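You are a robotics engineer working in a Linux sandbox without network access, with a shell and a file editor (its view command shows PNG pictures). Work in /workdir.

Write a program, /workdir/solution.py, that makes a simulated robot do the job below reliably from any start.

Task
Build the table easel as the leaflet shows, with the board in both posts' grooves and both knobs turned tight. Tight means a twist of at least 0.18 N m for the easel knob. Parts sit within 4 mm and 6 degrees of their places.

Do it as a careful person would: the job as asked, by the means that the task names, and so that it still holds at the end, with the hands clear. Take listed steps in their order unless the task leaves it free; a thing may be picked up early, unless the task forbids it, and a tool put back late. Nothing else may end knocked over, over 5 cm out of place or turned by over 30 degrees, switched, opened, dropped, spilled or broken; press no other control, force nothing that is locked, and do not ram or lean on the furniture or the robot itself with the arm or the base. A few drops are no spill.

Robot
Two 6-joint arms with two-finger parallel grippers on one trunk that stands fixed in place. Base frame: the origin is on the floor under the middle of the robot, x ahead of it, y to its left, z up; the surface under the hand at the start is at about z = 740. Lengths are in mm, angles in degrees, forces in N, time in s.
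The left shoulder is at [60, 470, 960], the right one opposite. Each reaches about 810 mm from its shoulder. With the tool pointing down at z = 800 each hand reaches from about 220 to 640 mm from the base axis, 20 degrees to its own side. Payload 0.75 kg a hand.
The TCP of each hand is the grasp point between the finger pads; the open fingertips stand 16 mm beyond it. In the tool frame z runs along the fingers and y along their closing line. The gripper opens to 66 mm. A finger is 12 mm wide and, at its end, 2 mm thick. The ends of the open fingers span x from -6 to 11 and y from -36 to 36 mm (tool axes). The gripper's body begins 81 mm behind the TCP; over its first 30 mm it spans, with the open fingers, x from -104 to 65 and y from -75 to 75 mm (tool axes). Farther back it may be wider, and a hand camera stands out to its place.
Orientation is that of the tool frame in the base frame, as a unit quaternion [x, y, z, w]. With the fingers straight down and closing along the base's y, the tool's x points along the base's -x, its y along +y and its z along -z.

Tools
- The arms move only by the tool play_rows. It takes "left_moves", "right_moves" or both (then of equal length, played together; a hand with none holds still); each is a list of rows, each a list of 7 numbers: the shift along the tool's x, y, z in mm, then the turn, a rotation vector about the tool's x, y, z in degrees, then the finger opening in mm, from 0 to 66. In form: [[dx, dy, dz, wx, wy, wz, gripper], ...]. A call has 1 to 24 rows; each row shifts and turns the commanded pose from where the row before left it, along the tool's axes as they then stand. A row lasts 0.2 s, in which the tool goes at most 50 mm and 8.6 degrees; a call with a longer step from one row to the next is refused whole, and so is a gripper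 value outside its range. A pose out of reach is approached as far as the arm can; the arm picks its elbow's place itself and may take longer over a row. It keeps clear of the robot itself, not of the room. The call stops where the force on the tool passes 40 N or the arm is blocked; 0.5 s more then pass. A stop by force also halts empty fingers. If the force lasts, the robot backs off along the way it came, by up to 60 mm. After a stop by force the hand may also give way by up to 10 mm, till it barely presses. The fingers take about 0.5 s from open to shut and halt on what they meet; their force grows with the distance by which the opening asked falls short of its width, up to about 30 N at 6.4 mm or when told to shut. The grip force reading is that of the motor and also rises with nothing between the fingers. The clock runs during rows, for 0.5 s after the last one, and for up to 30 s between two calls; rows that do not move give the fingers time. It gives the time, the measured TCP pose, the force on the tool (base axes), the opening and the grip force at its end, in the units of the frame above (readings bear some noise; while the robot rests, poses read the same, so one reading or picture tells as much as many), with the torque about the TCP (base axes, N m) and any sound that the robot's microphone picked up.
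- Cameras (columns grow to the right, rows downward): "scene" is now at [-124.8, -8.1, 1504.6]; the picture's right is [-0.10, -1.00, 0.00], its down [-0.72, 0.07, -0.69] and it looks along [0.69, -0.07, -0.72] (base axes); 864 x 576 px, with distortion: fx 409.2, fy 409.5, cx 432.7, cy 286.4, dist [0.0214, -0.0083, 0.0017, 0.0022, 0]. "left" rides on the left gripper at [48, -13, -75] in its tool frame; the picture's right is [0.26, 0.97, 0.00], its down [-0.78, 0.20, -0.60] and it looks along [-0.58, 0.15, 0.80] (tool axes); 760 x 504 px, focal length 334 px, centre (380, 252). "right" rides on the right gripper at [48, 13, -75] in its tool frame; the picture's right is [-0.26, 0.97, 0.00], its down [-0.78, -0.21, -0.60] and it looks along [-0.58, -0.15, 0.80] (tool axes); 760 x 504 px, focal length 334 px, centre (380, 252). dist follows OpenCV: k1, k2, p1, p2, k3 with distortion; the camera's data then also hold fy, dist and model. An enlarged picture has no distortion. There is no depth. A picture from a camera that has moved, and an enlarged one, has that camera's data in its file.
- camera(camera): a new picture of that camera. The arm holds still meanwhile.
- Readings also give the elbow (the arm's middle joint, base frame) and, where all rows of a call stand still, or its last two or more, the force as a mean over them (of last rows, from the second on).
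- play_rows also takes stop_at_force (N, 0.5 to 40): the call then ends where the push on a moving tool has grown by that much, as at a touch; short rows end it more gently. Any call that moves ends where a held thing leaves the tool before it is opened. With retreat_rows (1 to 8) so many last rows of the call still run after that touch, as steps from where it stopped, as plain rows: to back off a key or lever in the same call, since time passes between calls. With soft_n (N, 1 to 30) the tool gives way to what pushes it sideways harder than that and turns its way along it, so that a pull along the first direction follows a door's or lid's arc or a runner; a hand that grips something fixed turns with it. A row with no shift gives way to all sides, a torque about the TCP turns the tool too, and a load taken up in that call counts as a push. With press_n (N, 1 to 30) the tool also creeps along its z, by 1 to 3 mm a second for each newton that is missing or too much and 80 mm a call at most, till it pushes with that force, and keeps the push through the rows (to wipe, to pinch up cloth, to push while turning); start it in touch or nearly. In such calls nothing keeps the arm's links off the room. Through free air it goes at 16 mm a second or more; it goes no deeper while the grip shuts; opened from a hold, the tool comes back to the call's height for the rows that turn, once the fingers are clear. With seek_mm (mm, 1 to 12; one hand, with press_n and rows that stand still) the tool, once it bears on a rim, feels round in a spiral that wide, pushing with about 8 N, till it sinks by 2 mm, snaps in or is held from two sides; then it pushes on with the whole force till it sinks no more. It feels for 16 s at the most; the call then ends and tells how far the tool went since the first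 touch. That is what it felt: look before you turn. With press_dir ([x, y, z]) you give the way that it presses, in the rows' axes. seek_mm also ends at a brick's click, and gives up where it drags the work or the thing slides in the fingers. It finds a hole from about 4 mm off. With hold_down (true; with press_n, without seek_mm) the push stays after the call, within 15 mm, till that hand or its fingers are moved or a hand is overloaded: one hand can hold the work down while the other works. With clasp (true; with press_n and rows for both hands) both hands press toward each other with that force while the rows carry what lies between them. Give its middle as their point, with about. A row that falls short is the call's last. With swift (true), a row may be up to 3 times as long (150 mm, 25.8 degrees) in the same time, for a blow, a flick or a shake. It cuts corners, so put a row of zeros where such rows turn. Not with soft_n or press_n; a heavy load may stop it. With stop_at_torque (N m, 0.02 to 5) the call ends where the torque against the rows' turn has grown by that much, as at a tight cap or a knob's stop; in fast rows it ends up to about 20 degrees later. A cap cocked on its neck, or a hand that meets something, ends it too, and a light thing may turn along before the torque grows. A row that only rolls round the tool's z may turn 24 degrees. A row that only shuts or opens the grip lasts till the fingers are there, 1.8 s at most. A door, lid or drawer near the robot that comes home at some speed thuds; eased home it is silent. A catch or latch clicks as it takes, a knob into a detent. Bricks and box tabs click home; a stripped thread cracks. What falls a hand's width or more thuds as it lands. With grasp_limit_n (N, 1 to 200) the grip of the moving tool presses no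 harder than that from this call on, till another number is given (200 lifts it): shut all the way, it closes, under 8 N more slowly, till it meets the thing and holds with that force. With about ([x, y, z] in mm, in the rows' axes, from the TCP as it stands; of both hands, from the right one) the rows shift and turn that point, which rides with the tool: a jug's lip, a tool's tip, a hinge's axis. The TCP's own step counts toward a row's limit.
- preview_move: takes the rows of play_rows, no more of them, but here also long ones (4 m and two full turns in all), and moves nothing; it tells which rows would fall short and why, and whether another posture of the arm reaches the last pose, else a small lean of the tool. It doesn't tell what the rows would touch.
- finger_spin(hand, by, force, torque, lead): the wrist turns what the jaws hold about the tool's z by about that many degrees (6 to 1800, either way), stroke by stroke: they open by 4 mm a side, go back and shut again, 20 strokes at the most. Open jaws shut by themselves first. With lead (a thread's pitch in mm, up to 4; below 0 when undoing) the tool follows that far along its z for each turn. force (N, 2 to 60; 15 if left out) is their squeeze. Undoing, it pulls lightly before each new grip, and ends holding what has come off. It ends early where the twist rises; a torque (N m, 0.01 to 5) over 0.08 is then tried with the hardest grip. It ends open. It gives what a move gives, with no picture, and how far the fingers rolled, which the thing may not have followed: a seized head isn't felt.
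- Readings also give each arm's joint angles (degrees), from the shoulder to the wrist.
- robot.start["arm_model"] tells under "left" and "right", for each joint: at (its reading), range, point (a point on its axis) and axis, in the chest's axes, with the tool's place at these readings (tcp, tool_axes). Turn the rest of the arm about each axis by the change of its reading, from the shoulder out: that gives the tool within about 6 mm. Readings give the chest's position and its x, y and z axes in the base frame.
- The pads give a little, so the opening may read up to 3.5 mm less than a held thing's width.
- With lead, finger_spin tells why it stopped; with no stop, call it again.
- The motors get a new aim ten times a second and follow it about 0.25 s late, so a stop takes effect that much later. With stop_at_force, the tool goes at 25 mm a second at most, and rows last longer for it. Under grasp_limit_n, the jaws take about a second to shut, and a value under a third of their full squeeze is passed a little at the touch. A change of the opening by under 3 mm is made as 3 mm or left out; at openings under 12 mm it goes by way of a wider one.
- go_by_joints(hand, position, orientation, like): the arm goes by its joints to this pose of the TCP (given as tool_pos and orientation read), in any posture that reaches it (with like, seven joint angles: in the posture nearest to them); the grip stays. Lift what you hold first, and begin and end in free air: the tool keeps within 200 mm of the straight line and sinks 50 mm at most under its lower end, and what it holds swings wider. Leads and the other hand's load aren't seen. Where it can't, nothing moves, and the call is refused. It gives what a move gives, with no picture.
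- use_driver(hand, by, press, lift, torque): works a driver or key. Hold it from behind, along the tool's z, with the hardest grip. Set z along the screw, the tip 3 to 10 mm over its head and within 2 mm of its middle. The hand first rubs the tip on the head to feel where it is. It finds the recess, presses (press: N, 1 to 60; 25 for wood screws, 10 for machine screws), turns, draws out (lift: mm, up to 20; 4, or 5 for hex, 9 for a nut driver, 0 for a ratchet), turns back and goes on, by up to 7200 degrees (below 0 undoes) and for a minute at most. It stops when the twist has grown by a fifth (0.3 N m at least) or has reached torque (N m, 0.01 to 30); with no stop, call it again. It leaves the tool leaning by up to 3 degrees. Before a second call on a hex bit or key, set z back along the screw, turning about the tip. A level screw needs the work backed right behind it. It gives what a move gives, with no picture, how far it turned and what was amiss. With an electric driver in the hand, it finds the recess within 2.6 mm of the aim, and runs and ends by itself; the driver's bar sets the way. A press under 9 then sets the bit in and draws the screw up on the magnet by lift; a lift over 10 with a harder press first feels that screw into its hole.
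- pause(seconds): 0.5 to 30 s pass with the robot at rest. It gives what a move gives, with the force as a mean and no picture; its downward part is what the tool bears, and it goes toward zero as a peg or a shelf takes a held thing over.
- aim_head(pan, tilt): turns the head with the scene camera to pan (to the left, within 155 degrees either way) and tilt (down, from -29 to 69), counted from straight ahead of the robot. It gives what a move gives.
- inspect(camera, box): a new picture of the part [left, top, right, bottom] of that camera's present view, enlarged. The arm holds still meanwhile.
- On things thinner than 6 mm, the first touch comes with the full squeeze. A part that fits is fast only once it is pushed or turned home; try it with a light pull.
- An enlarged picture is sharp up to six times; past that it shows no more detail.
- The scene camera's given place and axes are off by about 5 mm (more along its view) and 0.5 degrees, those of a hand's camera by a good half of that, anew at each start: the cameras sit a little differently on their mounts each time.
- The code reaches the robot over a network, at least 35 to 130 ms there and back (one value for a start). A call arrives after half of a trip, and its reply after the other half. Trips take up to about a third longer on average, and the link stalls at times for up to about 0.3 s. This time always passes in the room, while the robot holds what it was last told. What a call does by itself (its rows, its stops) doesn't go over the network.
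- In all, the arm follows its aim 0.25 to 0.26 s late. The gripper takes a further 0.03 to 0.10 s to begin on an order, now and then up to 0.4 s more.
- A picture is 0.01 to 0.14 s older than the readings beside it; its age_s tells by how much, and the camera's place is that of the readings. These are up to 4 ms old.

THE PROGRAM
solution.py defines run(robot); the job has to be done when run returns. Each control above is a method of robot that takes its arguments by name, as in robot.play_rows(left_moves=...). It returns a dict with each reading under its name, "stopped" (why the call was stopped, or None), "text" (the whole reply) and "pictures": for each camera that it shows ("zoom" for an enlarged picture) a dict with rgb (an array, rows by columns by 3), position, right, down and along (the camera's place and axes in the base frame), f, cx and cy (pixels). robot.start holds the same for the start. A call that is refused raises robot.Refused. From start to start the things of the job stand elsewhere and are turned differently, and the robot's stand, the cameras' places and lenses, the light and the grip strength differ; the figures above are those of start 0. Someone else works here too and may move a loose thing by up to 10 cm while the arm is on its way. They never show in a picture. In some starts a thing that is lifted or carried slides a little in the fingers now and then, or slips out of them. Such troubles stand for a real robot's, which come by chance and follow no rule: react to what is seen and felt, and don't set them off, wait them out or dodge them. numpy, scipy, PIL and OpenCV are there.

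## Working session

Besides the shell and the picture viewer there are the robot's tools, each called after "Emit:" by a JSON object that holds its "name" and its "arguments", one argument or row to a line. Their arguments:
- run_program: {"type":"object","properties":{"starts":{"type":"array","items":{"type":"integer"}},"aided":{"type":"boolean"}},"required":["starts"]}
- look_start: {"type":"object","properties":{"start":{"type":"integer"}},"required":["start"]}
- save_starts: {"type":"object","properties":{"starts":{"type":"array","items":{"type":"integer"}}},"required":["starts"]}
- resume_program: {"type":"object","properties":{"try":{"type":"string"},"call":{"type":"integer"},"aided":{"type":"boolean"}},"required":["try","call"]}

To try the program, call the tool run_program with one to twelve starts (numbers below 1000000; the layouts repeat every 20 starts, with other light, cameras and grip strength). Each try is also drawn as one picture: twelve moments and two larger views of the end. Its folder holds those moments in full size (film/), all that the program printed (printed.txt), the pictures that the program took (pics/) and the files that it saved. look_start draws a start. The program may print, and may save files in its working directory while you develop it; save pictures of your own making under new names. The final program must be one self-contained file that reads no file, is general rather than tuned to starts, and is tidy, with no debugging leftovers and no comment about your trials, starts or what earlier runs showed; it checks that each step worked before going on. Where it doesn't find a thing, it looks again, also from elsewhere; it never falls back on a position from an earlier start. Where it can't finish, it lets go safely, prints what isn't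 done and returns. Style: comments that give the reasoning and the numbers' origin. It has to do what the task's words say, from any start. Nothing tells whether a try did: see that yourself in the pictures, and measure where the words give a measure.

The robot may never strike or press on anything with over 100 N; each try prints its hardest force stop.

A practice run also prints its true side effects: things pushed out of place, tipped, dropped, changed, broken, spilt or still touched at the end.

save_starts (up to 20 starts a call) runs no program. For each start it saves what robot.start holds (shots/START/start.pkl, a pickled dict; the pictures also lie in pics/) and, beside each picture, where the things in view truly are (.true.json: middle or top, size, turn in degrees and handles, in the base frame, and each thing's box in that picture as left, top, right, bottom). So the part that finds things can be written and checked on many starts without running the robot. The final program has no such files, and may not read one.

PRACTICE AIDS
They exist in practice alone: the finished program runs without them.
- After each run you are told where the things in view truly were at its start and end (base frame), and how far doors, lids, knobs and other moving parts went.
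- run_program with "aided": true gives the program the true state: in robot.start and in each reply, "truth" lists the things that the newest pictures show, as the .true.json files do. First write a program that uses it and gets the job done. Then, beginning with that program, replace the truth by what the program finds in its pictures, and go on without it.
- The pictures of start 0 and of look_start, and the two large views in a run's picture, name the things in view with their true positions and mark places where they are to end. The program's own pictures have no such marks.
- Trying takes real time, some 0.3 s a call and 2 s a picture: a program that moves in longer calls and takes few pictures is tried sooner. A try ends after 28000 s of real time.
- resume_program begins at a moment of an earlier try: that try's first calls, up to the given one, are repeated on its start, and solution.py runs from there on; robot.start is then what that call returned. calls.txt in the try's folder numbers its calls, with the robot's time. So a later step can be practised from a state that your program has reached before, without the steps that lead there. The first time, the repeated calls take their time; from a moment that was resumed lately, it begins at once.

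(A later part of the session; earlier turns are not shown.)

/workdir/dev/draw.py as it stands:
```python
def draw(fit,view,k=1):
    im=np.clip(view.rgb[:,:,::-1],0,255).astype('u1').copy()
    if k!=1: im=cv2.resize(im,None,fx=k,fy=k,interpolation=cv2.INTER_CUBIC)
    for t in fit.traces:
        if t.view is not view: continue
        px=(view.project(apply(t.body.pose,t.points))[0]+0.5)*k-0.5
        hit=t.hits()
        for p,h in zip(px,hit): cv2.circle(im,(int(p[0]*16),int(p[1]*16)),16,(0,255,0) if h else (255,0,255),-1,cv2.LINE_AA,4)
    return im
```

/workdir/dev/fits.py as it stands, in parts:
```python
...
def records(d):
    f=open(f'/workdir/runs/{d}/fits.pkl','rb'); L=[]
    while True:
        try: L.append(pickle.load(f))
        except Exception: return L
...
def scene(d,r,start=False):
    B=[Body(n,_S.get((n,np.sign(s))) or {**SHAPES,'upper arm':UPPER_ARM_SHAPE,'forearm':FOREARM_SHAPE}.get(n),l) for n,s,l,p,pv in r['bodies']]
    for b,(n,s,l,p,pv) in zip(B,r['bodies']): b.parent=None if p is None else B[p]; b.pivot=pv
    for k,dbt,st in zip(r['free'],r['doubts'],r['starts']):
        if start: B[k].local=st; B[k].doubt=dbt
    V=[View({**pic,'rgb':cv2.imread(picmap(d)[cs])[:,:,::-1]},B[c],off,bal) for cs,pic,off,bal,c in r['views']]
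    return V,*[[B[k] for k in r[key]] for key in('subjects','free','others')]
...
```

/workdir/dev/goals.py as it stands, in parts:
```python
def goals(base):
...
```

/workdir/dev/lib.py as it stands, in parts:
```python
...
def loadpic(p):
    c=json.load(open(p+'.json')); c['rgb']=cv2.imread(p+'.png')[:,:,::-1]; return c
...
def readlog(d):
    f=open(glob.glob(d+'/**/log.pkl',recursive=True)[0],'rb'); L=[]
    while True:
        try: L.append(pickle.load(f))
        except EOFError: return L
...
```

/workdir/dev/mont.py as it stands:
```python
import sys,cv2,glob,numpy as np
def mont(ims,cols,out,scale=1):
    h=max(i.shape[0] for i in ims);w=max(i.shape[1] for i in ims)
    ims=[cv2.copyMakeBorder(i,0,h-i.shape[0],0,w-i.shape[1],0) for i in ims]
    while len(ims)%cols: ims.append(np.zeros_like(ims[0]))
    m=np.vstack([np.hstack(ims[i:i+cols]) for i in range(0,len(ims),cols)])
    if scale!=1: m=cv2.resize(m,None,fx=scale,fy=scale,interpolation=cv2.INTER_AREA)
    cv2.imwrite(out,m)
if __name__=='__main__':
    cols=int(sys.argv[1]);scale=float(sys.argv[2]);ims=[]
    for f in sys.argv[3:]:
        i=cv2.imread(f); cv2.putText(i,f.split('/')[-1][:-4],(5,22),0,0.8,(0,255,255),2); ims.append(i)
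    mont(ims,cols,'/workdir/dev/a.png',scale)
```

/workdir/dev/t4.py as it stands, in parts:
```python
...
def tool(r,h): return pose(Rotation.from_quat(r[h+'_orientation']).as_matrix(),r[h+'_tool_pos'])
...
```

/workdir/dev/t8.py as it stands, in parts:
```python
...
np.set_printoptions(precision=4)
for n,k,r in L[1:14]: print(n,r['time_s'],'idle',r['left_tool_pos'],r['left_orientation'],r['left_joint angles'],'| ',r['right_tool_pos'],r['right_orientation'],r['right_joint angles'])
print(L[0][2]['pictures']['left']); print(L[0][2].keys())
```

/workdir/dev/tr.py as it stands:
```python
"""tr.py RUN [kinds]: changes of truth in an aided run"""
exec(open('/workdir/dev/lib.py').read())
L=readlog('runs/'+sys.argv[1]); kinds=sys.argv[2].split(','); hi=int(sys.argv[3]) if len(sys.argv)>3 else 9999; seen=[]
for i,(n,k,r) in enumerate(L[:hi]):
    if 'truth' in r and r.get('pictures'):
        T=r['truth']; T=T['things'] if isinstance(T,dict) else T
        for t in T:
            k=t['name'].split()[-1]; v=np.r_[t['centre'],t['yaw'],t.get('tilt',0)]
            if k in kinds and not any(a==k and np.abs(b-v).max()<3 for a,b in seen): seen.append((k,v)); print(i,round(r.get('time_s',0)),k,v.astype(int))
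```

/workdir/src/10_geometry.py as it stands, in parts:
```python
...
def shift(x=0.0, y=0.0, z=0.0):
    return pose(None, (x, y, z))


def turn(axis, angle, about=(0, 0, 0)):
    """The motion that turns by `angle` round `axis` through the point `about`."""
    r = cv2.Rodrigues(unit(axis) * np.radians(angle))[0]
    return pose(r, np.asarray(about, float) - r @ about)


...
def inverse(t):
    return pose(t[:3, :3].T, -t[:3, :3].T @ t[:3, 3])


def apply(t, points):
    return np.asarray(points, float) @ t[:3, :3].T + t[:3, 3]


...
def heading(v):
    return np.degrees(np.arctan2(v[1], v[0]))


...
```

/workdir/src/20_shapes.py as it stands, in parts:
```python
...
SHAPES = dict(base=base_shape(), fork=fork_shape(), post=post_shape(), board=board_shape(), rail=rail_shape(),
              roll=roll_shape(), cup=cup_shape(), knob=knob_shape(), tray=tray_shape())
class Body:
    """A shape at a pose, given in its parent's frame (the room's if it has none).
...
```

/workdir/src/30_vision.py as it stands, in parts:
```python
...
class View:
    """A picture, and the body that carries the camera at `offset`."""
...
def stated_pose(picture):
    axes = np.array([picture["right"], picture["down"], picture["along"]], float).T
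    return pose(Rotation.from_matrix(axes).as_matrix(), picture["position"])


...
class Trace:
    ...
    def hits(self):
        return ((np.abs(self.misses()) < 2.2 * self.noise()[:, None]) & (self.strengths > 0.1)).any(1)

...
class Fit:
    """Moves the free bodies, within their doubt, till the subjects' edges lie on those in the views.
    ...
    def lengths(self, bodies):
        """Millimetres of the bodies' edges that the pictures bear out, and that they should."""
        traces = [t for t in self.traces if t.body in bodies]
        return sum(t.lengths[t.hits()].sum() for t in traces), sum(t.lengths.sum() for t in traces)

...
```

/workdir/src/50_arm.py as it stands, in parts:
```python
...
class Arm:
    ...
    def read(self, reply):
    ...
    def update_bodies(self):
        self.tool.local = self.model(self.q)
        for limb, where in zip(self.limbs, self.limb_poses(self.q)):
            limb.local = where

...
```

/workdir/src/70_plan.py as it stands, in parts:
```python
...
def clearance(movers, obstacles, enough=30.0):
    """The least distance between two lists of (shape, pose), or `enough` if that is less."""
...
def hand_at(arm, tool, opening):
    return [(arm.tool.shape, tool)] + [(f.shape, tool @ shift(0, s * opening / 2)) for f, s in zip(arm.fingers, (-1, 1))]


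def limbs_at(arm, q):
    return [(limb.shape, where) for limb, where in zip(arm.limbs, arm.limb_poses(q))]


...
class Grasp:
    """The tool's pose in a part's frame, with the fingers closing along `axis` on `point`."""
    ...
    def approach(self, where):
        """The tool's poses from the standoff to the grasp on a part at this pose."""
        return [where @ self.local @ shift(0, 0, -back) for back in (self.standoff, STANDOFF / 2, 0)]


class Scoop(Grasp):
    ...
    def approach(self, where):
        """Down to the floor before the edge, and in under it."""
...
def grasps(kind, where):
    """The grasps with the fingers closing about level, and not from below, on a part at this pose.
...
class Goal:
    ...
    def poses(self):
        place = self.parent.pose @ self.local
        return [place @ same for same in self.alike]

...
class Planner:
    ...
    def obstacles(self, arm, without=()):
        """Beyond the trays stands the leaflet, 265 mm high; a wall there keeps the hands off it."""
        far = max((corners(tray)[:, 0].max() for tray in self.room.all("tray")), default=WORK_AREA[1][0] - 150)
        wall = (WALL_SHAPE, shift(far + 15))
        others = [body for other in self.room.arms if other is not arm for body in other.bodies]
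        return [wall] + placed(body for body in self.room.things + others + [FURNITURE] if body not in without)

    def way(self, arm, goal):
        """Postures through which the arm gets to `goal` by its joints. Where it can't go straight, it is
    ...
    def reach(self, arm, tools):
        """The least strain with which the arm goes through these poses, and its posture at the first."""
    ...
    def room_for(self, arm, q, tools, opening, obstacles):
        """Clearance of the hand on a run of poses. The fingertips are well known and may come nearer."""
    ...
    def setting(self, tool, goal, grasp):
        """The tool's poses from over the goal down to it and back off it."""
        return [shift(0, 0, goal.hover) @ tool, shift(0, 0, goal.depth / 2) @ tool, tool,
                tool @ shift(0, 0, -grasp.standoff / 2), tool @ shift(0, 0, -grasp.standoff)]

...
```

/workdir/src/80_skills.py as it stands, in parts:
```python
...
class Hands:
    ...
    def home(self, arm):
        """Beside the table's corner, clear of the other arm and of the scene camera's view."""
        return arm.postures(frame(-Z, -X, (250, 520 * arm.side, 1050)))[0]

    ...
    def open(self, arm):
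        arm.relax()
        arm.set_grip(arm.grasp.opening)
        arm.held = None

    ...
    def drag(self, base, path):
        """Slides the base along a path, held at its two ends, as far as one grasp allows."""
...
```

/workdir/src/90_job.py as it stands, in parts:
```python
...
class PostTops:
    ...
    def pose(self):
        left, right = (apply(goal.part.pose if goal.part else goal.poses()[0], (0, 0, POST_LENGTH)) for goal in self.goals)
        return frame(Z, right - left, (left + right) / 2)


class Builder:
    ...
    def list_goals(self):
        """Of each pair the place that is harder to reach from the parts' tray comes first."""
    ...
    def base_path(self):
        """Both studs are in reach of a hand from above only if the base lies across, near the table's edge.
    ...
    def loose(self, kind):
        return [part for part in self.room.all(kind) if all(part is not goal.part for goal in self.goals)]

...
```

View /workdir/dev/a.png

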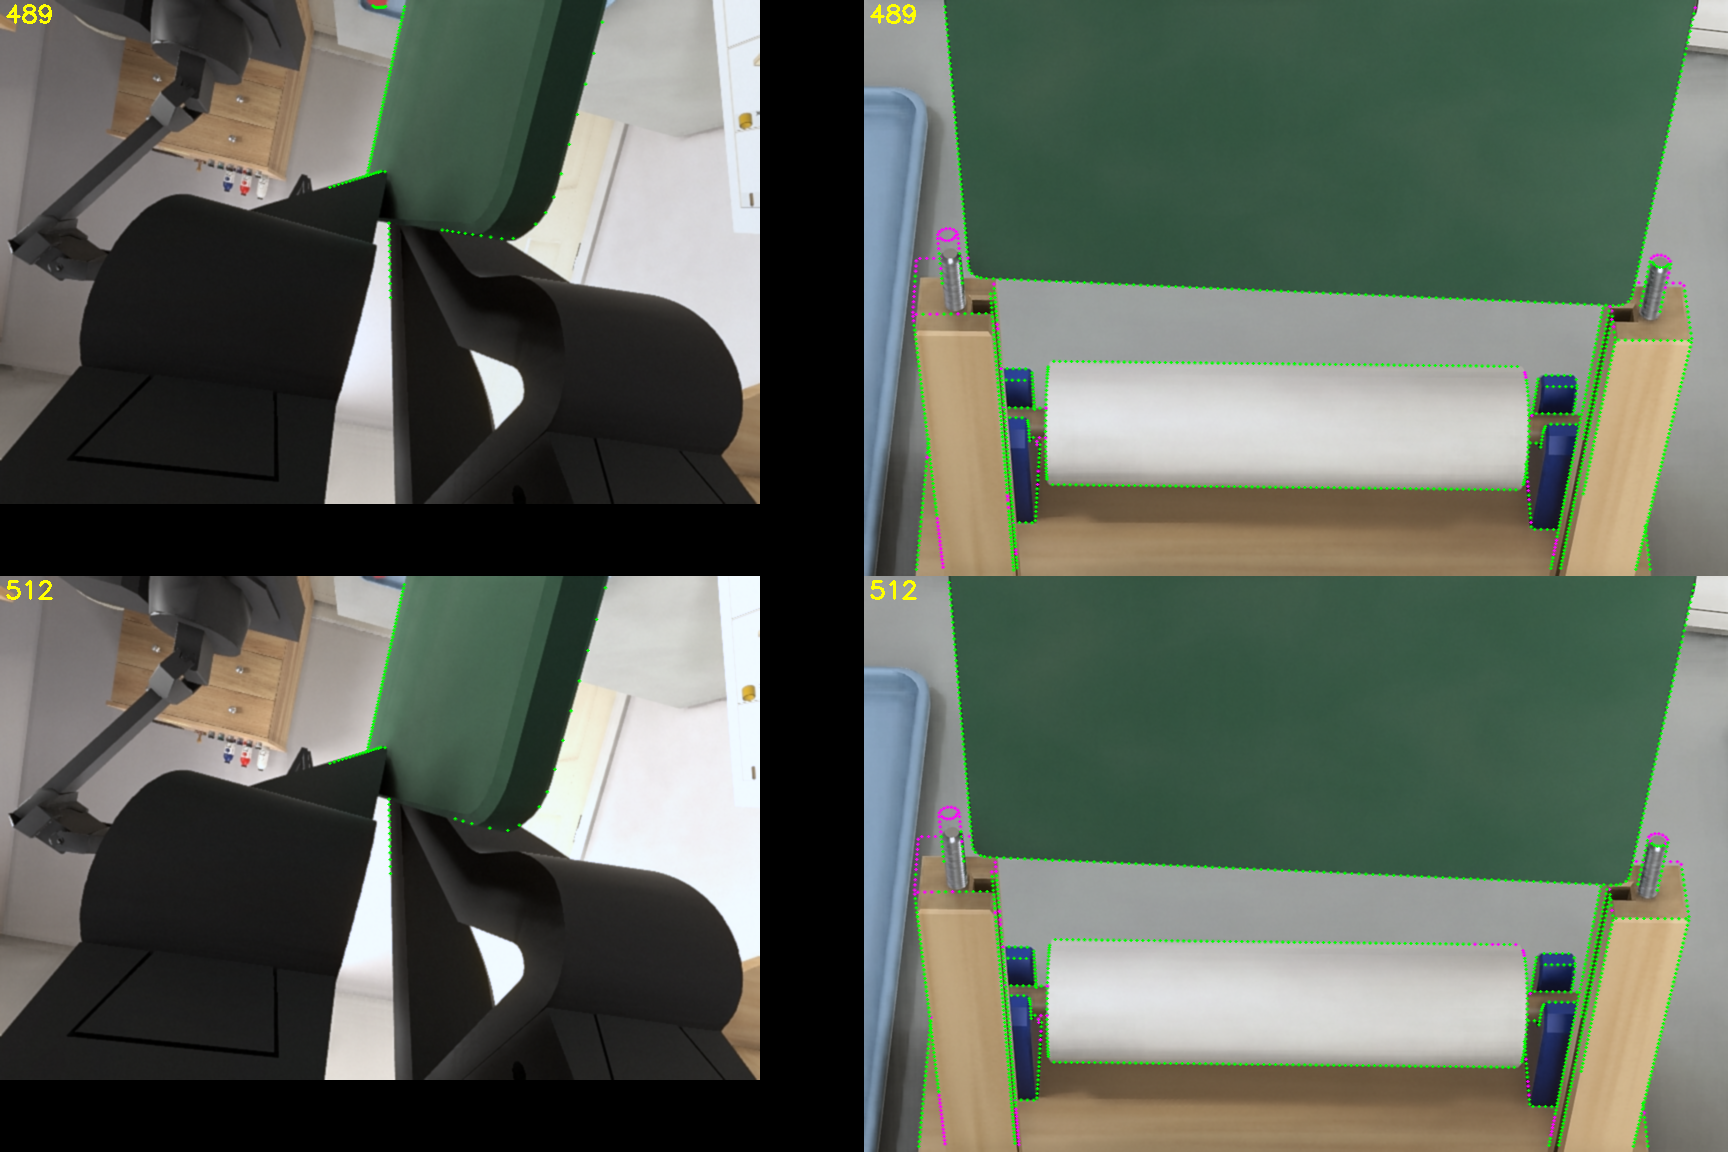

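```bash
cd /workdir; awk -F'[][]' '$2>=186 && $2<=321' runs/020_start41/notes.txt | grep 'settled\|pushed\|pressed\|seen' | cut -c1-110 | sed -n 3,32p; echo; awk -F'[][]' '$2>=545 && $2<=716' runs/020_start44/notes.txt | grep -v 'nudge\|rolled' | cut -c1-170 | tail -48
```

```text
[215]    settled [-0.8  -0.71 17.25 -0.73 -0.71 18.32]
[216]    pushed 0 [-1.26 -1.04 14.2  -1.12 -1.04 15.97]
[217]    pressed [-0.6  -1.05 13.88 -0.32 -1.05 15.63]
[219]    seen [-0.59 -1.03 14.04 -0.31 -1.03 15.78] [-0.54 -0.    0.09]
[222]    seen [-2.08 -2.8  23.56 -1.42 -2.78 26.75] [-0.99 -0.    0.21]
[225]    seen [-1.16  0.03 24.73 -0.4   0.03 25.04] [-0.1  -0.    0.24]
[226]    settled [ 0.03  0.13 20.04  0.2   0.13 20.49]
[227]    pushed 1 [ 0.19  0.29 15.42  0.58  0.29 16.69]
[228]    pressed [ 1.39  0.58 13.99  1.7   0.58 15.04]
[230]    seen [ 0.85  0.11 13.77  1.41  0.11 15.17] [-0.43 -0.    0.17]
[233]    seen [ 0.34 -0.42 24.58  1.43 -0.41 26.92] [-0.73 -0.    0.34]
[236]    seen [-0.57 -1.14 20.65 -0.23 -1.14 21.98] [-0.42 -0.    0.11]
[242]    settled [-0.02  0.61 21.66  0.28  0.61 21.9 ]
[243]    pushed 2 [-0.21 -0.05 15.41 -0.47 -0.05 15.49]
[244]    pressed [ 0.84  1.3  15.32  0.45  1.3  14.34]
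[246]    seen [ 0.91  1.46 15.58  0.57  1.46 14.6 ] [ 0.31  0.   -0.11]
[249]    seen [ 0.89  1.34 27.62  1.16  1.35 26.54] [ 0.34 -0.    0.08]
[252]    seen [-0.4  -1.24 22.74 -0.55 -1.24 23.33] [-0.18  0.   -0.05]
[258]    settled [-0.68 -0.18 20.71 -0.47 -0.18 22.08]
[259]    pushed 3 [ 0.83  0.97 16.01  0.43  0.97 16.25]
[260]    pressed [ 1.25  1.48 16.36  0.84  1.48 16.29]
[262]    seen [ 1.03  1.64 16.29  0.84  1.64 16.32] [-0.01  0.   -0.06]
[265]    seen [ 0.55  1.72 25.78  0.56  1.72 25.52] [0.08 0.   0.  ]
[268]    seen [-1.48 -1.24 21.92 -1.53 -1.24 22.98] [-0.33 -0.   -0.02]
[270]    settled [-0.56 -0.15 20.03 -0.81 -0.15 21.02]
[271]    pushed 4 [ 0.92  1.57 17.35  0.61  1.57 17.86]
[272]    pressed [ 0.87  1.77 17.12  0.65  1.77 17.5 ]
[275]    seen [ 1.15  3.13 28.15  1.4   3.13 27.87] [ 0.09 -0.    0.08]
[278]    seen [-0.09  0.96 24.13  0.06  0.97 23.65] [ 0.15 -0.    0.05]
[284]    settled [ 0.07 -1.38 19.68  0.11 -1.38 21.05]

[614] closed 31.9 33
[615]    spun 5 4.0 0.01 154 31.9
[620]       fit   | [-0.13 -0.46  0.28  0.17  0.08  0.12]
[623] closed 31.9 33
[624]    spun 6 3.3 0.1 154 31.9
[629]       fit   | [-0.26 -0.28  0.24  0.15 -0.02  0.06]
[633] closed 31.5 33
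[634] STOPPED play_rows stopped in row 9 (left hand): the held thing left the tool; the commanded pose is now the measured one
[634] TROUBLE advance the left arm was stopped: stopped in row 9 (left hand): the held thing left the tool; the commanded pose is now the measured one
[640]       fit  base 0.45 board 0.50 rail 0.42 post 0.44 knob 0.13 |
[641]    refind base 0.92 [ 8.8  -1.15 -0.1  -0.06  0.37 -3.88]
[645]    refind knob 0.54 [ -1.99   0.01  -1.5   -0.73   6.03 -15.14]
[645] CHECKPOINT
[651]       fit   | [-0.43 -0.74  0.26  0.2   0.03 -0.02]
[654]       fit   | [ 0.12  0.28  0.07 -0.01  0.01  0.02]
[658] closed 31.5 33
[659]    spun 0 1.5 0.43 -145 31.9
[663]       fit   | [ 0.    0.03 -0.02  0.11  0.04 -0.05]
[667] closed 31.9 33
[668]    spun 1 1.5 0.39 -143 31.9
[673]       fit   | [-0.24 -0.3  -0.07  0.04  0.04  0.01]
[673] TIGHT 2 1.1 []
[676]       fit  post 0.64 |
[676] CHECKPOINT
[676] PLAN right knob -> right knob 0.1 right [ 0.  0. 13.] [ 35.  13. 127.  -3.  39. -45.] [ 51.  21.  75.  -2.  84. -97.]
[681]       fit   | [ 0.22  0.46 -0.4  -0.17 -0.16  0.12]
[684]       fit   | [ 0.15  0.14  0.12 -0.03 -0.08  0.04]
[686] at grasp [-0.06 -0.27  2.57  0.25 -0.15 -0.18]
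[687] closed 31.9 33
[690]       fit   | [-0.05 -0.14 -0.05 -0.01  0.02 -0.02]
[690] lifted 31.9 [-0.27  0.07  2.54  0.07  0.14  0.7 ]
[696]       fit  post 0.44 post 0.56 | [ 0.24 -0.46  0.02 -0.03  0.07 -0.02]
[696]    seen [-0.38 -0.28 17.47] [ 0.07 -0.01 -0.  ]
[699]       fit  post 0.63 finger 0.65 | [-0.2  -0.02 -0.13  0.02 -0.03  0.01]
[699]    seen [-0.69 -1.91  8.93] [-0.31  0.05 -0.  ]
[700]    settled [0.53 0.28 6.38]
[701]    pushed 0 [1.2  1.33 2.66]
[702]    pressed [2.14 1.98 1.26]
[704]       fit  post 0.57 finger 0.63 | [-0.15 -0.13 -0.03 -0.05 -0.19  0.03]
[704]    seen [0.2  1.37 1.12] [ 0.41 -0.69 -0.  ]
[709]       fit  post 0.60 | [ 0.13 -0.16  0.19  0.05  0.07 -0.08]
[709] END knob [-1.2   0.73 -0.6 ] [ 0.23 -1.   -0.  ]
[711]       fit  post 0.56 |
[711] CHECKPOINT
[711] TROUBLE advance other parts are in its way
[714]       fit  post 0.46 post 0.54 |
[715] CHECKPOINT
[715] TROUBLE advance other parts are in its way
```

```bash
cd /workdir; awk -F'[][]' '$2>=805 && $2<=822' runs/020_start48/notes.txt | grep -v 'nudge\|rolled' | cut -c1-170; grep 'END board' runs/020_start48/notes.txt; awk -F'[][]' '$2>=226 && $2<=280' runs/020_start44/notes.txt | grep -v 'nudge' | cut -c1-170; python3 dev/tr.py 020_start44 post 285 | tail -9
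```

```text
[806]       fit  post 0.18 post 0.54 | [-0.15 -0.27 -0.18 -0.14  0.12  0.04]
[807] closed 32.0 33
[808]    spun 8 -0.6 0.37 -143 32.0
[813]       fit  roll 0.48 post 0.58 post 0.45 | [ 0.04  0.1  -0.02  0.03  0.17 -0.01]
[813] TIGHT 2 -0.5 [0.09 0.09 0.12 0.07 0.1  0.06 0.13]
[816]       fit  post 0.47 |
[817] CHECKPOINT
[817] TROUBLE advance no hand can bring a board to its place
[820]       fit  post 0.47 |
[821] CHECKPOINT
[821] TROUBLE advance no hand can bring a board to its place
[432] END board [ 1.12  0.14  0.73 -0.49  0.15 -0.16] [ 0.27 -0.05 -0.49]
[226]       fit  fork 0.54 |
[226] CHECKPOINT
[226] PLAN left post -> left post 5.5 right [  0.   0. 160.] [  25.   43.   73.   -2.   63. -156.] [  51.   40.   95.  -51.  -58. -150.]
[231]       fit  finger 0.59 | [-0.37 -0.3   0.45  0.08 -0.01  0.06]
[234]       fit   | [-0.26 -0.01  0.44 -0.01 -0.02 -0.01]
[235] at grasp [-0.4  -0.27  1.35 -0.11 -0.06  0.06]
[236] closed 21.3 22
[237] STOPPED play_rows stopped in row 7 (right hand): the held thing left the tool; the commanded pose is now the measured one
[237] TROUBLE advance the right arm was stopped: stopped in row 7 (right hand): the held thing left the tool; the commanded pose is now the measured one
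[244]       fit  post 0.42 fork 0.61 fork 0.58 |
[245]    refind post 0.97 [ -0.58   2.49 -23.1    0.24   0.87  -0.29]
[245] CHECKPOINT
[245] PLAN left post -> left post 5.5 right [  0.   0. 136.] [  24.   47.   66.    2.   76. -158.] [  51.   39.   95.  -59.  -49. -144.]
[250]       fit  base 0.61 post 0.55 finger 0.62 | [-0.59 -0.07  1.2   0.11 -0.18  0.03]
[253]       fit  base 0.45 post 0.51 | [ 0.17 -0.19 -0.06  0.02 -0.07 -0.02]
[254] at grasp [ 0.2  -0.58  1.09 -0.03 -0.19  0.02]
[255] closed 21.3 22
[256] STOPPED play_rows stopped in row 9 (right hand): the held thing left the tool; the commanded pose is now the measured one
[256] TROUBLE advance the right arm was stopped: stopped in row 9 (right hand): the held thing left the tool; the commanded pose is now the measured one
[264]       fit  post 0.21 fork 0.61 |
[265]    refind post 0.93 [  0.7    1.27 -29.31  -0.3    0.75  -0.44]
[265] CHECKPOINT
[265] PLAN left post -> left post 5.8 right [  0.   0. 160.] [  25.   44.   71.   -2.   64. -155.] [  51.   40.   95.  -51.  -58. -150.]
[271]       fit  post 0.47 finger 0.61 | [-1.03  0.54  0.33 -0.15 -0.28  0.05]
[274]       fit  base 0.56 post 0.48 finger 0.65 | [ 0.07 -0.09  0.28  0.05  0.   -0.05]
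[277] at grasp [-2.26 -0.55  0.48  0.07  0.11  0.05]
[278] closed 21.3 22
0 0 post [ 479 -258  755  -53   90]
0 0 post [ 478 -312  755  -53   90]
199 0 post [ 479 -258  755   79   90]
199 0 post [ 478 -312  755   79   90]
244 0 post [ 482 -257  755   88   90]
244 0 post [ 478 -312  755   84   90]
264 0 post [ 485 -255  755   87   90]
280 0 post [ 485 -256  783   70   90]
280 0 post [ 478 -312  755   90   90]
```

```bash
cd /workdir; ls runs/020_start43/ck0[0-9]*.pkl runs/020_start57/ck8*.pkl | tr '\n' ' '; cat > dev/ck.py <<'E'
exec(open('/workdir/dev/lib.py').read())
import time
note=print
checkpoint=trace_fit=lambda *a:None
class _R: pass
def load(run,n):
    d='/workdir/runs/'+run; r=_R(); r.start=readlog(d)[0][2]; B=Builder(r); R=B.room
    f=sorted((int(os.path.basename(p)[2:-4]),p) for p in glob.glob(d+'/ck*.pkl')); c=pickle.load(open([p for k,p in f if k<=n][-1],'rb')); R.head.local=c['head']
    for a,s in zip(R.arms,c['arms']):
        a.camera.local=s.pop('cam'); a.__dict__.update(s); a.update_bodies()
    R.things=[Body(n,SHAPES[n],l) for n,l,*_ in c['things']]
    for t,(n,l,p,play,pivot) in zip(R.things,c['things']): t.parent=None if p is None else R.things[p]; t.play=t.doubt=play; t.pivot=pivot
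    p=loadpic(sorted(glob.glob(d+'/pics/*_scene.png'))[1][:-4]); R.whole=View(p,R.head,stated_pose(p)); B.list_goals()
    for g,k in zip(B.goals,c['goals']): g.part=None if k is None else R.things[k]
    return B
E
cat > dev/t26.py <<'E'
exec(open('/workdir/dev/ck.py').read())
B=load('020_start43',72); P=B.planner; path=B.base_path(); print(len(path),[round(heading(p[:3,0])) for p in path])
while not (plan := P.drag(B.base, path)): path = path[:len(path) * 2 // 3]; print('cut',len(path))
walls,runs,postures=zip(*plan)
for order in ((0,1),(1,0)):
    for a in B.room.arms: a.q=B.hands.home(a); a.update_bodies()
    for k in order:
        a=B.room.arms[k]; a.opening=walls[k].opening; t=time.time()
        try: w=P.way(a,postures[k][0]); print(a.hand,len(w),time.time()-t)
        except Trouble as e: print(e,time.time()-t)
        a.q=postures[k][0]; a.update_bodies()
        print('   room',clearance(hand_at(a,a.tool.pose,a.opening)+limbs_at(a,a.q),P.obstacles(a)),a.tool.pose[:3,3],a.tool.pose[:3,2])
E
python3 dev/t26.py; grep ' drag ' runs/020_start43/notes.txt | cut -c1-330 | head -4
```

```text
runs/020_start43/ck071.pkl runs/020_start43/ck078.pkl runs/020_start43/ck085.pkl runs/020_start43/ck092.pkl runs/020_start57/ck851.pkl runs/020_start57/ck887.pkl runs/020_start57/ck890.pkl runs/020_start57/ck893.pkl runs/020_start57/ck896.pkl runs/020_start57/ck899.pkl 9 [37, 37, 28, 19, 10, 1, -8, -17, -26]
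drag 17.2 [(array([-114.5,  -53. ,   -8. ]), array([-67.,  58.,  44.,   8.,  64., -12.]), array([-68.,  41.,  77.,   4.,  62.,  52.]), 14), (array([ 82. , -80.5,  -8. ]), array([48., 54., 55., -8., 50., 11.]), array([45., 45., 69., -3., 67., 70.]), 22)]
[39] drag 2.4 [(array([114.5, -53. ,  -8. ]), array([-45.,  48.,  63.,   7.,  65., -33.]), array([-43.,  48.,  67.,  -2.,  41.,  17.]), 24), (array([-114.5,  -53. ,   -8. ]), array([44., 40., 79., -3., 61., 52.]), array([ 54.,  33.,  91.,  -3.,  56., 104.]), 0)]
[71] drag 15.8 [(array([-114.5,  -53. ,   -8. ]), array([-67.,  58.,  44.,   8.,  64., -12.]), array([-67.,  41.,  77.,   4.,  62.,  52.]), 16), (array([ 82. , -80.5,  -8. ]), array([48., 54., 55., -8., 50., 11.]), array([45., 45., 68., -3., 67., 69.]), 22)]
[78] drag 15.8 [(array([-114.5,  -53. ,   -8. ]), array([-67.,  58.,  44.,   8.,  64., -12.]), array([-67.,  41.,  77.,   4.,  62.,  52.]), 16), (array([ 82. , -80.5,  -8. ]), array([48., 54., 55., -8., 50., 11.]), array([45., 45., 68., -3., 67., 69.]), 22)]
[85] drag 16.5 [(array([-114.5,  -53. ,   -8. ]), array([-67.,  58.,  44.,   8.,  64., -12.]), array([-67.,  41.,  77.,   4.,  62.,  52.]), 14), (array([ 82. , -80.5,  -8. ]), array([48., 54., 55., -8., 50., 11.]), array([45., 45., 68., -3., 67., 69.]), 22)]Traceback (most recent call last):
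  File "/workdir/dev/t26.py", line 6, in <module>
    for a in B.room.arms: a.q=B.hands.home(a); a.update_bodies()
                              ~~~~~~~~~~~~^^^
  File "/workdir/src/80_skills.py", line 36, in home
    return arm.postures(frame(-Z, -X, (250, 520 * arm.side, 1050)))[0]
           ~~~~~~~~~~~~^^^^^^^^^^^^^^^^^^^^^^^^^^^^^^^^^^^^^^^^^^^^
  File "/workdir/src/50_arm.py", line 77, in postures
    found = [q - e[:6] for q in postures(self.side, plain)]
                                ~~~~~~~~^^^^^^^^^^^^^^^^^^
TypeError: 'tuple' object is not callable
```

```bash
cd /workdir; cat > dev/t27.py <<'E'
exec(open('/workdir/dev/ck.py').read())
B=load('020_start57',890); P=B.planner; g=B.goals[-1]; cup=B.loose('cup')[0]; print(cup.pose, g.poses()[0][:3,3])
arm=B.room.arms[0]; G=grasps('cup',cup.pose); print(len(G))
from collections import Counter
ob=P.obstacles(arm,[cup]); res={}
for tilt in range(0,91,10):
  row=[]
  for az in range(0,360,30):
    ap=turn(Z,az)[:3,:3]@np.array([np.sin(np.radians(tilt)),0,-np.cos(np.radians(tilt))]); ax=turn(Z,az)[:3,1]; s=''
    for side in(1,-1):
        gr=Grasp((0,0,44),side*ax,ap,44); tool=shift(*g.poses()[0][:3,3])@gr.local; tools=P.setting(tool,g,gr); c,q=P.reach(arm,tools)
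        s+=' -- ' if q is None else '%3.0f '%P.room_for(arm,q,tools,gr.opening,ob)
    row.append(s)
  print(tilt,'|'.join(row))
print('pick')
for tilt in range(0,91,10):
  row=[]
  for az in range(0,360,30):
    ap=turn(Z,az)[:3,:3]@np.array([np.sin(np.radians(tilt)),0,-np.cos(np.radians(tilt))]); ax=turn(Z,az)[:3,1]; s=''
    for side in(1,-1):
        gr=Grasp((0,0,44),side*ax,ap,44); tools=gr.approach(shift(*cup.pose[:3,3])); c,q=P.reach(arm,tools)
        s+=' -- ' if q is None else '%3.0f '%P.room_for(arm,q,tools,gr.opening,ob)
    row.append(s)
  print(tilt,'|'.join(row))
E
python3 dev/t27.py
```

```text
[[  1.    -0.07  -0.   361.97]
 [ -0.07  -1.     0.   521.55]
 [ -0.    -0.    -1.   798.86]
 [  0.     0.     0.     1.  ]] [299.91 144.81 749.94]
608
0 -24 -13 |-24 -16 |-16 -16 |-16 -16 | -- -16 |-12 -16 |-13 -24 |-16 -24 |-16 -16 |-16 -16 |-16  -- |-16 -12 
10 -17  -8 |-17  -8 |-16 -16 |-16 -16 | -- -20 |-15 -17 |-12 -22 |-16 -22 |-16 -16 |-16 -16 |-16  -- | -7 -10 
20  -6   7 | -6   2 |-16 -15 |-16 -16 | -- -24 |-16 -16 |-20 -22 |-22 -22 |-16 -16 |-16 -16 |-14  -- | -4  -2 
30 -11  -8 |-10  -8 |-15 -11 |-16 -14 | -- -19 |-16 -19 |-22 -16 |-22 -20 |-16 -16 |-16 -12 | -3   3 | -4  -8 
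40   1 -26 | 10 -26 | -9  -4 |-15  -9 | -- -18 |-20 -14 |-19 -15 |-21 -16 |-15 -15 | -7  -7 |  5   4 |  2 -26 
50 -12 -30 | -6 -30 | -1  -4 | -8  -3 | --  -- |-15  -7 |-24 -14 |-25 -16 |-12  -9 | -7  -7 |  4  -4 |-12 -30 
60  -4 -49 | -9 -45 | -7  -4 | --  -- | --  -- | --  -- |-16  -9 |-18 -11 | -7  -7 | -5  -4 | -6  -4 | -9 -45 
70 -10 -50 | -5 -46 | -3  -5 | --  -- | --  -- | --  -- | --  -- | -3 -12 | -7  -7 | -3  -5 | -3  -5 | -6 -46 
80 -12 -44 |-18 -35 | --  -- | --  -- | --  -- | --  -- | --  -- |-12 -16 | -6 -18 | -2 -23 | -- -12 |-18 -35 
90 -39 -46 |-51 -51 | --  -- | --  -- | --  -- | --  -- | --  -- | --  -- | -6 -34 | -3 -34 | -- -34 | -- -46 
pick
0  10  -- | 10  10 | 10  10 | 10  10 | 10  10 | 10  10 | --  10 | 10  10 | 10  10 | 10  10 | 10  10 | 10  10 
10  10  10 | 10  10 | 10  10 | 10  10 | 10  10 | 10  10 | --  10 | 10  10 | 10  10 | 10  10 | 10  10 | 10  10 
20  10  10 | 10  10 | 10  10 | 10  10 | 10  10 | 10  10 | --  10 | 10  10 | 10  10 | 10  10 | 10  10 | 10  10 
30  10  10 | 10  10 | 10  10 | 10  10 | 10  10 | 10  10 | --  10 | 10  10 | 10  10 | 10  10 | 10  10 | 10  10 
40  10  10 | 10  10 | 10  10 | 10  10 | 10  10 | 10  10 | --  10 | 10  10 | 10  10 | 10  10 | 10  10 | 10  10 
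50  10   2 | 10   9 | 10  10 | 10  10 | 10  10 | 10  10 | --  10 | 10  10 | 10  10 | 10  10 | 10  10 | 10   9 
60  10 -15 | 10 -12 | 10  10 | 10  10 | 10  10 | 10  10 | --  10 | 10  10 | 10  10 | 10  10 | 10  10 | 10 -12 
70  --  -- | 10 -22 | 10   8 | 10  10 | 10  10 | 10  10 | --  -- | --  -- | 10  10 | 10  10 | 10  10 | 10 -15 
80   3 -27 |  6 -12 | 10  -6 | 10  -0 | 10   1 | --  -- | --  -- | --  -- | 10   3 | 10   3 | 10   3 |  7 -12 
90 -43 -50 |-32 -39 |  5 -23 | 10 -19 | 10 -19 | --  -- | --  -- | --  -- | --  -- | 10 -19 | 10 -19 |-24 -25 
```

```bash
cd /workdir; sed -i 's/walls,runs,postures=zip/walls,runs,PS=zip/; s/postures\[k\]/PS[k]/g' dev/t26.py; python3 dev/t26.py; grep 'cand cup' runs/020_start*/notes.txt | cut -c1-110; python3 - <<'E'
exec(open('/workdir/dev/lib.py').read())
for run,n in(('020_start44',237),('020_start44',256),('020_start57',233)):
    L=readlog('runs/'+run)
    for i in(n-1,n): r=L[i][2]; print(run,i,r['right_grip_width'],r['right_gripper_force'],r['right_tool_pos'],r['text'][-200:].replace('\n',' ') if i==n else '')
E
grep 'PLAN left post' runs/020*/notes.txt | cut -c1-120
```

```text
9 [37, 37, 28, 19, 10, 1, -8, -17, -26]
drag 17.2 [(array([-114.5,  -53. ,   -8. ]), array([-67.,  58.,  44.,   8.,  64., -12.]), array([-68.,  41.,  77.,   4.,  62.,  52.]), 14), (array([ 82. , -80.5,  -8. ]), array([48., 54., 55., -8., 50., 11.]), array([45., 45., 69., -3., 67., 70.]), 22)]
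left 1 0.3793768882751465
   room 20.98650598534813 [337.85 -87.54 810.96] [ 0.15 -0.19 -0.97]
no free way for the right arm 76.13797760009766
   room 15.835765384651111 [503.55  -6.16 809.91] [ 0.3   0.23 -0.93]
right 2 0.5498170852661133
   room 19.061581403397433 [503.55  -6.16 809.91] [ 0.3   0.23 -0.93]
no free way for the left arm 70.61950349807739
   room 15.835765384289132 [337.85 -87.54 810.96] [ 0.15 -0.19 -0.97]
runs/020_start41/notes.txt:[18]    cand cup [  0.8  345.89 332.     0.  ] [244.57   1.  ]
runs/020_start41/notes.txt:[19]    cand cup [  0.8  333.89 404.     0.  ] [230.38   0.97]
runs/020_start42/notes.txt:[18]    cand cup [  0.82 370.97 282.     0.  ] [242.59   0.99]
runs/020_start42/notes.txt:[19]    cand cup [  0.81 370.97 352.     0.  ] [245.69   1.  ]
runs/020_start43/notes.txt:[18]    cand cup [  0.81 362.97 366.     0.  ] [246.16   1.  ]
runs/020_start43/notes.txt:[19]    cand cup [  0.81 362.97 440.     0.  ] [239.1    0.98]
runs/020_start44/notes.txt:[18]    cand cup [  0.8  333.48 378.     0.  ] [233.7    0.98]
runs/020_start44/notes.txt:[19]    cand cup [  0.79 335.48 306.     0.  ] [239.95   0.99]
runs/020_start46/notes.txt:[18]    cand cup [  0.79 368.49 390.     0.  ] [228.33   0.97]
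runs/020_start46/notes.txt:[19]    cand cup [  0.78 372.49 462.     0.  ] [183.58   0.98]
runs/020_start48/notes.txt:[18]    cand cup [  0.79 335.92 398.     0.  ] [176.17   0.98]
runs/020_start48/notes.txt:[19]    cand cup [  0.77 329.92 466.     0.  ] [165.24   0.95]
runs/020_start51/notes.txt:[28]    cand cup [  0.79 347.64 342.     0.  ] [177.76   1.  ]
runs/020_start51/notes.txt:[29]    cand cup [  0.78 343.64 274.     0.  ] [177.49   1.  ]
runs/020_start57/notes.txt:[18]    cand cup [  0.79 358.72 440.     0.  ] [227.62   0.96]
runs/020_start57/notes.txt:[19]    cand cup [  0.78 364.72 514.     0.  ] [176.79   0.95]
020_start44 236 21.3 22.7 [534.1, -256.9, 766.4] 
020_start44 237 0.0 16.0 [534.9, -257.4, 792.5] 0.1] chest axes: [[1.0, 0.0, 0.0], [0.0, 1.0, 0.0], [0.0, 0.0, 1.0]] head pan, tilt: [0.1, 52.1] stopped in row 7 (right hand): the held thing left the tool; the commanded pose is now the measured one
020_start44 255 21.3 23.2 [515.0, -256.5, 765.9] 
020_start44 256 0.0 17.8 [516.0, -256.1, 797.9] 0.1] chest axes: [[1.0, 0.0, 0.0], [0.0, 1.0, 0.0], [0.0, 0.0, 1.0]] head pan, tilt: [0.1, 52.1] stopped in row 9 (right hand): the held thing left the tool; the commanded pose is now the measured one
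020_start57 232 21.0 24.0 [536.4, -158.5, 766.4] 
020_start57 233 0.0 19.4 [537.9, -157.0, 798.9] .1] chest axes: [[1.0, 0.0, 0.0], [0.0, 1.0, 0.0], [0.0, 0.0, 1.0]] head pan, tilt: [0.0, 52.1] stopped in row 10 (right hand): the held thing left the tool; the commanded pose is now the measured one
runs/020_start41/notes.txt:[321] PLAN left post -> left post 4.2 right [  0.   0. 136.] [  24.   45.   70.    3.   73. -
runs/020_start42/notes.txt:[179] PLAN left post -> left post 5.1 right [  0.   0. 136.] [  23.   47.   66.    5.   77. -
runs/020_start43/notes.txt:[448] PLAN left post -> socket 7.1 right [  0.   0. 136.] [  21.   46.   68.    2.   75. -157
runs/020_start43/notes.txt:[497] PLAN left post -> left post 3.1 right [  0.   0. 136.] [ 53.  25.  73.   7.  80. 102.] 
runs/020_start43/notes.txt:[641] PLAN left post -> socket 8.3 right [  0.   0. 136.] [  29.   44.   72.   -3.   64. -148
runs/020_start44/notes.txt:[226] PLAN left post -> left post 5.5 right [  0.   0. 160.] [  25.   43.   73.   -2.   63. -
runs/020_start44/notes.txt:[245] PLAN left post -> left post 5.5 right [  0.   0. 136.] [  24.   47.   66.    2.   76. -
runs/020_start44/notes.txt:[265] PLAN left post -> left post 5.8 right [  0.   0. 160.] [  25.   44.   71.   -2.   64. -
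runs/020_start46/notes.txt:[215] PLAN left post -> left post 4.4 right [  0.   0. 160.] [  30.   46.   68.    2.   65. -
runs/020_start48/notes.txt:[221] PLAN left post -> left post 4.6 right [  0.   0. 148.] [  29.   44.   71.   -1.   64. -
runs/020_start57/notes.txt:[222] PLAN left post -> left post 9.3 right [  0.   0. 160.] [  34.   54.   53.   -2.   72. -
runs/020_start57/notes.txt:[241] PLAN left post -> left post 9.9 right [  0.   0. 160.] [  34.   54.   52.   -2.   73. -
```

```bash
cd /workdir; cat > dev/t28.py <<'E'
__name__='x'
exec(open('/workdir/dev/fits.py').read())
d=sys.argv[1]; out=[]
for r in records(d):
    if r['n']<22 or len(r['views'])>3 or not any(r['bodies'][k][0]=='tool' for k in r['free']): continue
    V,sub,free,oth=scene(d,r); f=Fit(V,sub,free,oth); row=[]
    for v in V:
        for fing in(0,1):
            T=[t for t in f.traces if t.view is v and (t.body.name=='finger')==fing]
            a,b=sum(t.lengths[t.hits()].sum() for t in T),sum(t.lengths.sum() for t in T)
            if fing and v.carrier.name!='head': continue
            row.append('%2.0f'%min(99,100*a/b) if b>25 else '--')
    out.append('%d%s:'%(r['n'],r['tag'][:1])+'/'.join(row))
print(d,' '.join(out))
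E
(python3 dev/t28.py 020_start51; python3 dev/t28.py 020_start44) > dev/o1.txt & python3 dev/t28.py 020_start41 > dev/o2.txt; wait; cat dev/o1.txt dev/o2.txt
```

```text
020_start51 36:95 38:68 40:83 43:93 45:84 47:83 49:90 57a:67/91/62/92 57:98/57/82/89 72:98/61/82/88 92:91/94/87/98 101:97/96/99 104:95/96/96 109:96/96/91 115:71/95/83 118:77/95/83 123:78/95/88 129:81/95/94 136:93/94/99 139:94/92/99 146:93/91/91 154:86/97/90 157:84/99/92 164:88/97/96 170:86/99/99 178a: 8/91/ 2 178:31/90/ 0 181:36/91/ 2 188:19/86/ 9 194a:69/69/-- 194:63/69/-- 205a:69/69/-- 205:61/67/-- 224:52/34/ 0 227a:42/33/ 0 227:54/33/ 2 234:48/28/ 9 240a:55/68/-- 240:53/67/-- 252a:67/65/-- 252:56/67/-- 271:52/65/ 0 274:49/65/ 2 279:39/68/ 5 285a:67/68/-- 285:54/69/-- 296a:61/69/23 296:75/91/46 301a:80/76/ 0 301:80/77/ 0 323a:13/77/ 3 323:36/74/ 0 326:47/92/ 1 331:35/35/ 7 337a:55/26/-- 337:56/20/--
020_start44 23:99 25:77 27:92 30:97 32:93 34:94 36:95 44:98/94/87/80 67:93/94/91/99 76:93/96/96 79:96/98/96 86:95/96/97 92:85/95/92 95:78/95/88 104:85/96/94 107:78/95/83 111:81/97/93 114:86/98/99 117:86/98/97 120:84/98/99 125a:89/72/96 125:91/97/98 130:85/98/97 137:95/94/96 140:95/94/99 145:94/95/88 153:91/97/97 156:91/99/97 165:89/98/93 168:90/98/96 175:85/97/97 179:93/98/95 184:87/98/99 192:99/96/99 195:99/96/99 200:99/98/91 205:91/95/-- 208:95/94/-- 218:94/95/-- 224:96/94/-- 231:93/97/97 234:92/98/98 250:93/98/92 253:92/98/99 271:88/98/74 274:88/98/75 281:94/98/78 289:98/92/98 292:94/96/99 297:96/96/99 303:97/96/99 311:98/96/99 314:98/96/99 319:99/97/98 326:98/98/88 329:96/97/95 338:96/98/88 341:97/98/98 346:94/97/93 352:97/95/99 361:97/95/91 364:95/98/-- 370:96/97/-- 375:95/95/57 378:95/88/65 385:92/90/49 392:95/94/92 400:99/94/-- 403:99/95/-- 408:98/99/-- 415:97/94/-- 422:96/95/-- 432:96/95/-- 435:96/94/99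 438:94/94/94 441:96/94/96 444:95/94/94 447:93/93/98 450:95/93/87 453:95/93/85 458:92/95/97 466:99/99/97 469:99/94/99 474:99/96/96 479:88/93/88 482:86/94/85 492:88/93/90 495:85/92/91 505:87/93/90 509:93/87/88 514:96/91/85 521:96/95/99 524:99/98/99 531:99/96/98 537:94/85/92 540:92/80/92 550:91/83/94 555:94/92/94 563:93/89/91 566:93/86/91 576:94/80/93 586:94/78/90 594:94/80/88 602:92/80/88 612:93/82/95 620:95/94/93 629:95/87/93 651:94/88/93 654:94/89/91 663:95/90/89 673:95/90/76 681:82/96/92 684:78/98/84 690:79/91/96 696:90/85/94 699:90/86/94 704:91/81/89 709:91/83/89
020_start41 23:97 25:76 27:93 30:94 32:96 34:96 36:98 45a: 4/46/44/99 45: 5/47/44/99 60:89/99/85/-- 92:98/99/94/-- 101:93/97/54 104:94/98/85 109:92/95/60 115:80/96/78 118:90/95/89 122:84/96/92 128:87/97/96 135:94/97/94 138:98/96/99 143:96/95/93 151:89/98/91 154:89/97/93 162:89/97/91 165:87/98/94 168:90/97/93 175:92/98/94 179:94/99/91 184:78/99/99 191:95/95/99 194:99/95/99 201:97/98/95 206:94/85/48 209:95/92/52 219:96/92/55 222:96/88/52 225:95/86/45 230:96/90/59 233:96/90/48 236:96/89/52 246:96/89/48 249:96/92/56 252:96/88/45 262:97/91/48 265:96/89/48 268:96/88/48 275:96/90/48 278:97/87/45 288:95/91/45 291:97/90/48 294:96/88/45 302:97/89/45 305:96/89/52 308:96/88/48 313:96/92/48 319:98/94/34 326:94/98/92 329:95/96/94 334:95/97/89 342:97/95/95 345:95/95/84 352:96/95/95 358:97/93/97 366:97/97/94 369:92/97/99 374:98/98/94 382:95/97/88 385:95/96/86 391:93/97/83 395:87/97/87 398:86/97/86 401:85/97/89 406:85/95/96 415:94/96/94 418:94/97/-- 425:95/97/99 430:94/96/64 433:94/97/97 439:91/96/89 446:95/95/85 454:98/96/-- 457:99/94/-- 462:97/99/-- 469:94/95/-- 476:94/94/-- 485:95/93/-- 488:96/92/-- 491:96/91/93 494:96/92/94 497:90/89/92 500:96/91/91 503:95/90/98 506:95/91/96 509:94/91/96 512:93/91/98 515a:92/77/96 515:97/93/96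 520:97/94/87 528:99/95/99 531:99/95/99 536:97/96/97 543:98/94/94 546:98/96/97 557:98/95/96 560:99/97/93 569:99/92/93 573:97/92/82 578:88/94/85 585:99/96/99 588:98/96/99 594:99/97/95 599:94/98/51 602:94/97/53 612:93/97/54 617:95/99/71 626:88/94/59 629:95/98/91 639:93/96/87 646:93/96/93 654:94/96/89 662:94/96/91 671:93/96/93 683:94/96/94 719:95/93/91 727:95/95/92 735:92/93/94 742:97/96/93 745:98/96/90 750:98/95/96 756:94/91/95 759:94/91/99 765:94/93/97 770:93/94/99 778:94/96/83 781:94/97/85 789:95/96/83 798:92/93/88 806:94/94/83 813:94/91/79 836:95/91/85 871:91/92/84 908:95/94/78 915:93/94/88 922:92/93/91 930:98/96/88 933:99/96/97 939:99/98/93 945:98/99/-- 948:97/99/-- 958:98/99/-- 964:99/99/-- 972:99/94/98 975:99/95/99 980:99/99/91 987:96/99/-- 990:98/99/-- 997:99/91/-- 1003:98/85/--
```

```bash
cd /workdir; cat > dev/lean.py <<'E'
exec(open('/workdir/dev/lib.py').read())
for run in sys.argv[1:]:
    L=readlog('runs/'+run); base=None; last=None; out=[]
    for i,(n,k,r) in enumerate(L):
        if 'truth' in r and r.get('pictures'):
            T=r['truth']; T=T['things'] if isinstance(T,dict) else T
            for t in T:
                if t['name'].endswith('base'): base=shift(*t['centre'])@turn(Z,t['yaw'])
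            K=sorted(tuple(np.round(apply(inverse(base),t['centre'])[:2]).astype(int)) for t in T if 'knob' in t['name'] and 945<t['centre'][2]<958) if base is not None else []
            K=' '.join('%d,%d'%k for k in K)
            if K and K!=last: out.append('[%d] %s'%(i,K)); last=K
    print(run,' '.join(out[-26:]))
E
python3 dev/lean.py 020_start48 020_start57 020_start46 020_start41; python3 - <<'E'
import json
print(json.dumps(json.load(open('/workdir/shots/0/pics/000_scene.true.json')))[:900])
E
```

```text
020_start48 [522] -100,0 [659] -100,0 100,0 [664] -100,0 100,-1 [798] -99,-2 100,-2 [805] -99,-2 100,-3 [812] -99,-3 100,-4
020_start57 [549] -98,1 [554] -100,1 [688] -100,1 101,-2 [693] -100,1 100,0 [793] -100,1 101,0 [827] -100,3 100,1 [840] -100,4 100,2 [848] -100,4 100,3 [877] -100,4 100,2 [883] -100,3 100,1
020_start46 [535] -99,1 [540] -100,1 [580] -101,1 [590] -100,1 [714] -100,1 99,1 [719] -100,1 99,0 [765] -100,1 98,0 [797] -100,1 99,0 [871] -99,-1 99,-2 [917] -99,0 99,-1 [923] -99,1 99,0 [960] -100,1 99,0 [989] -100,0 99,-1
020_start41 [611] -100,0 [764] -101,0 99,0 [769] -100,0 100,0 [788] -100,0 99,0 [835] -100,0 100,0 [870] -100,0 99,0 [907] -100,-1 99,-1 [921] -100,-2 100,-2 [957] -100,-1 100,-1 [963] -100,0 100,0
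{"time_s": 0.0, "things": [{"name": "easel base", "centre": [418.0, -96.0, 755.0], "size": [250.0, 172.0, 30.0], "yaw": -93.0, "tilt": 0, "foot_top_z": [740.0, 770.0], "box": [391, 307, 511, 381]}, {"name": "roll fork", "centre": [348.0, 205.0, 750.0], "size": [34.0, 68.0, 12.0], "yaw": -91.0, "tilt": 0, "foot_top_z": [744.0, 756.0], "box": [298, 368, 319, 401]}, {"name": "grooved post", "centre": [462.0, -314.0, 755.0], "size": [22.0, 22.0, 202.0], "yaw": -51.0, "tilt": 90, "foot_top_z": [744.0, 766.0], "box": [523, 288, 558, 359]}, {"name": "water cup", "centre": [355.0, 338.0, 771.0], "size": [44.0, 44.0, 54.0], "yaw": -95.0, "tilt": 0, "foot_top_z": [744.0, 798.0], "box": [224, 365, 255, 398]}, {"name": "roll fork", "centre": [342.0, 137.0, 750.0], "size": [34.0, 68.0, 12.0], "yaw": -98.0, "tilt": 0, "foot_top_z": [744.0, 756.0], "box": [329, 368, 353, 400]}, {"name": "grooved post",
```

Emit:
{"name": "look_start", "arguments": {
  "start": 48
}}

```text
time_s: 0.0
left_tool_pos: [360.5, 344.8, 1006.1]
left_orientation: [0.002, 1.0, 0.004, -0.009]
left_wrist_force: [0.2, 0.5, 0.3]
left_moment: [0.02, 0.03, 0.03]
left_grip_width: 65.9
left_gripper_force: 0.1
left_joint angles: [22.6, -4.7, 0.0, 105.8, 0.1, 79.9, 22.4]
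left_elbow: [92.0, 456.9, 1264.0]
right_tool_pos: [344.7, -68.0, 958.7]
right_orientation: [-0.003, 1.0, -0.009, -0.007]
right_wrist_force: [0.8, 0.4, 0.5]
right_moment: [-0.03, 0.0, -0.02]
right_grip_width: 65.9
right_gripper_force: 0.0
right_joint angles: [54.7, 29.3, 0.0, 67.1, 0.1, 84.9, 54.2]
right_elbow: [175.0, -308.1, 1192.1]
chest position: [0.0, 0.0, 959.9]
chest axes: [[1.0, 0.0, 0.0], [0.0, 1.0, 0.0], [0.0, 0.0, 1.0]]
head pan, tilt: [8.2, 52.7]
pictures: runs/021_start48/pics/000_scene.png, runs/021_start48/pics/000_right.png, runs/021_start48/pics/000_left.png
```

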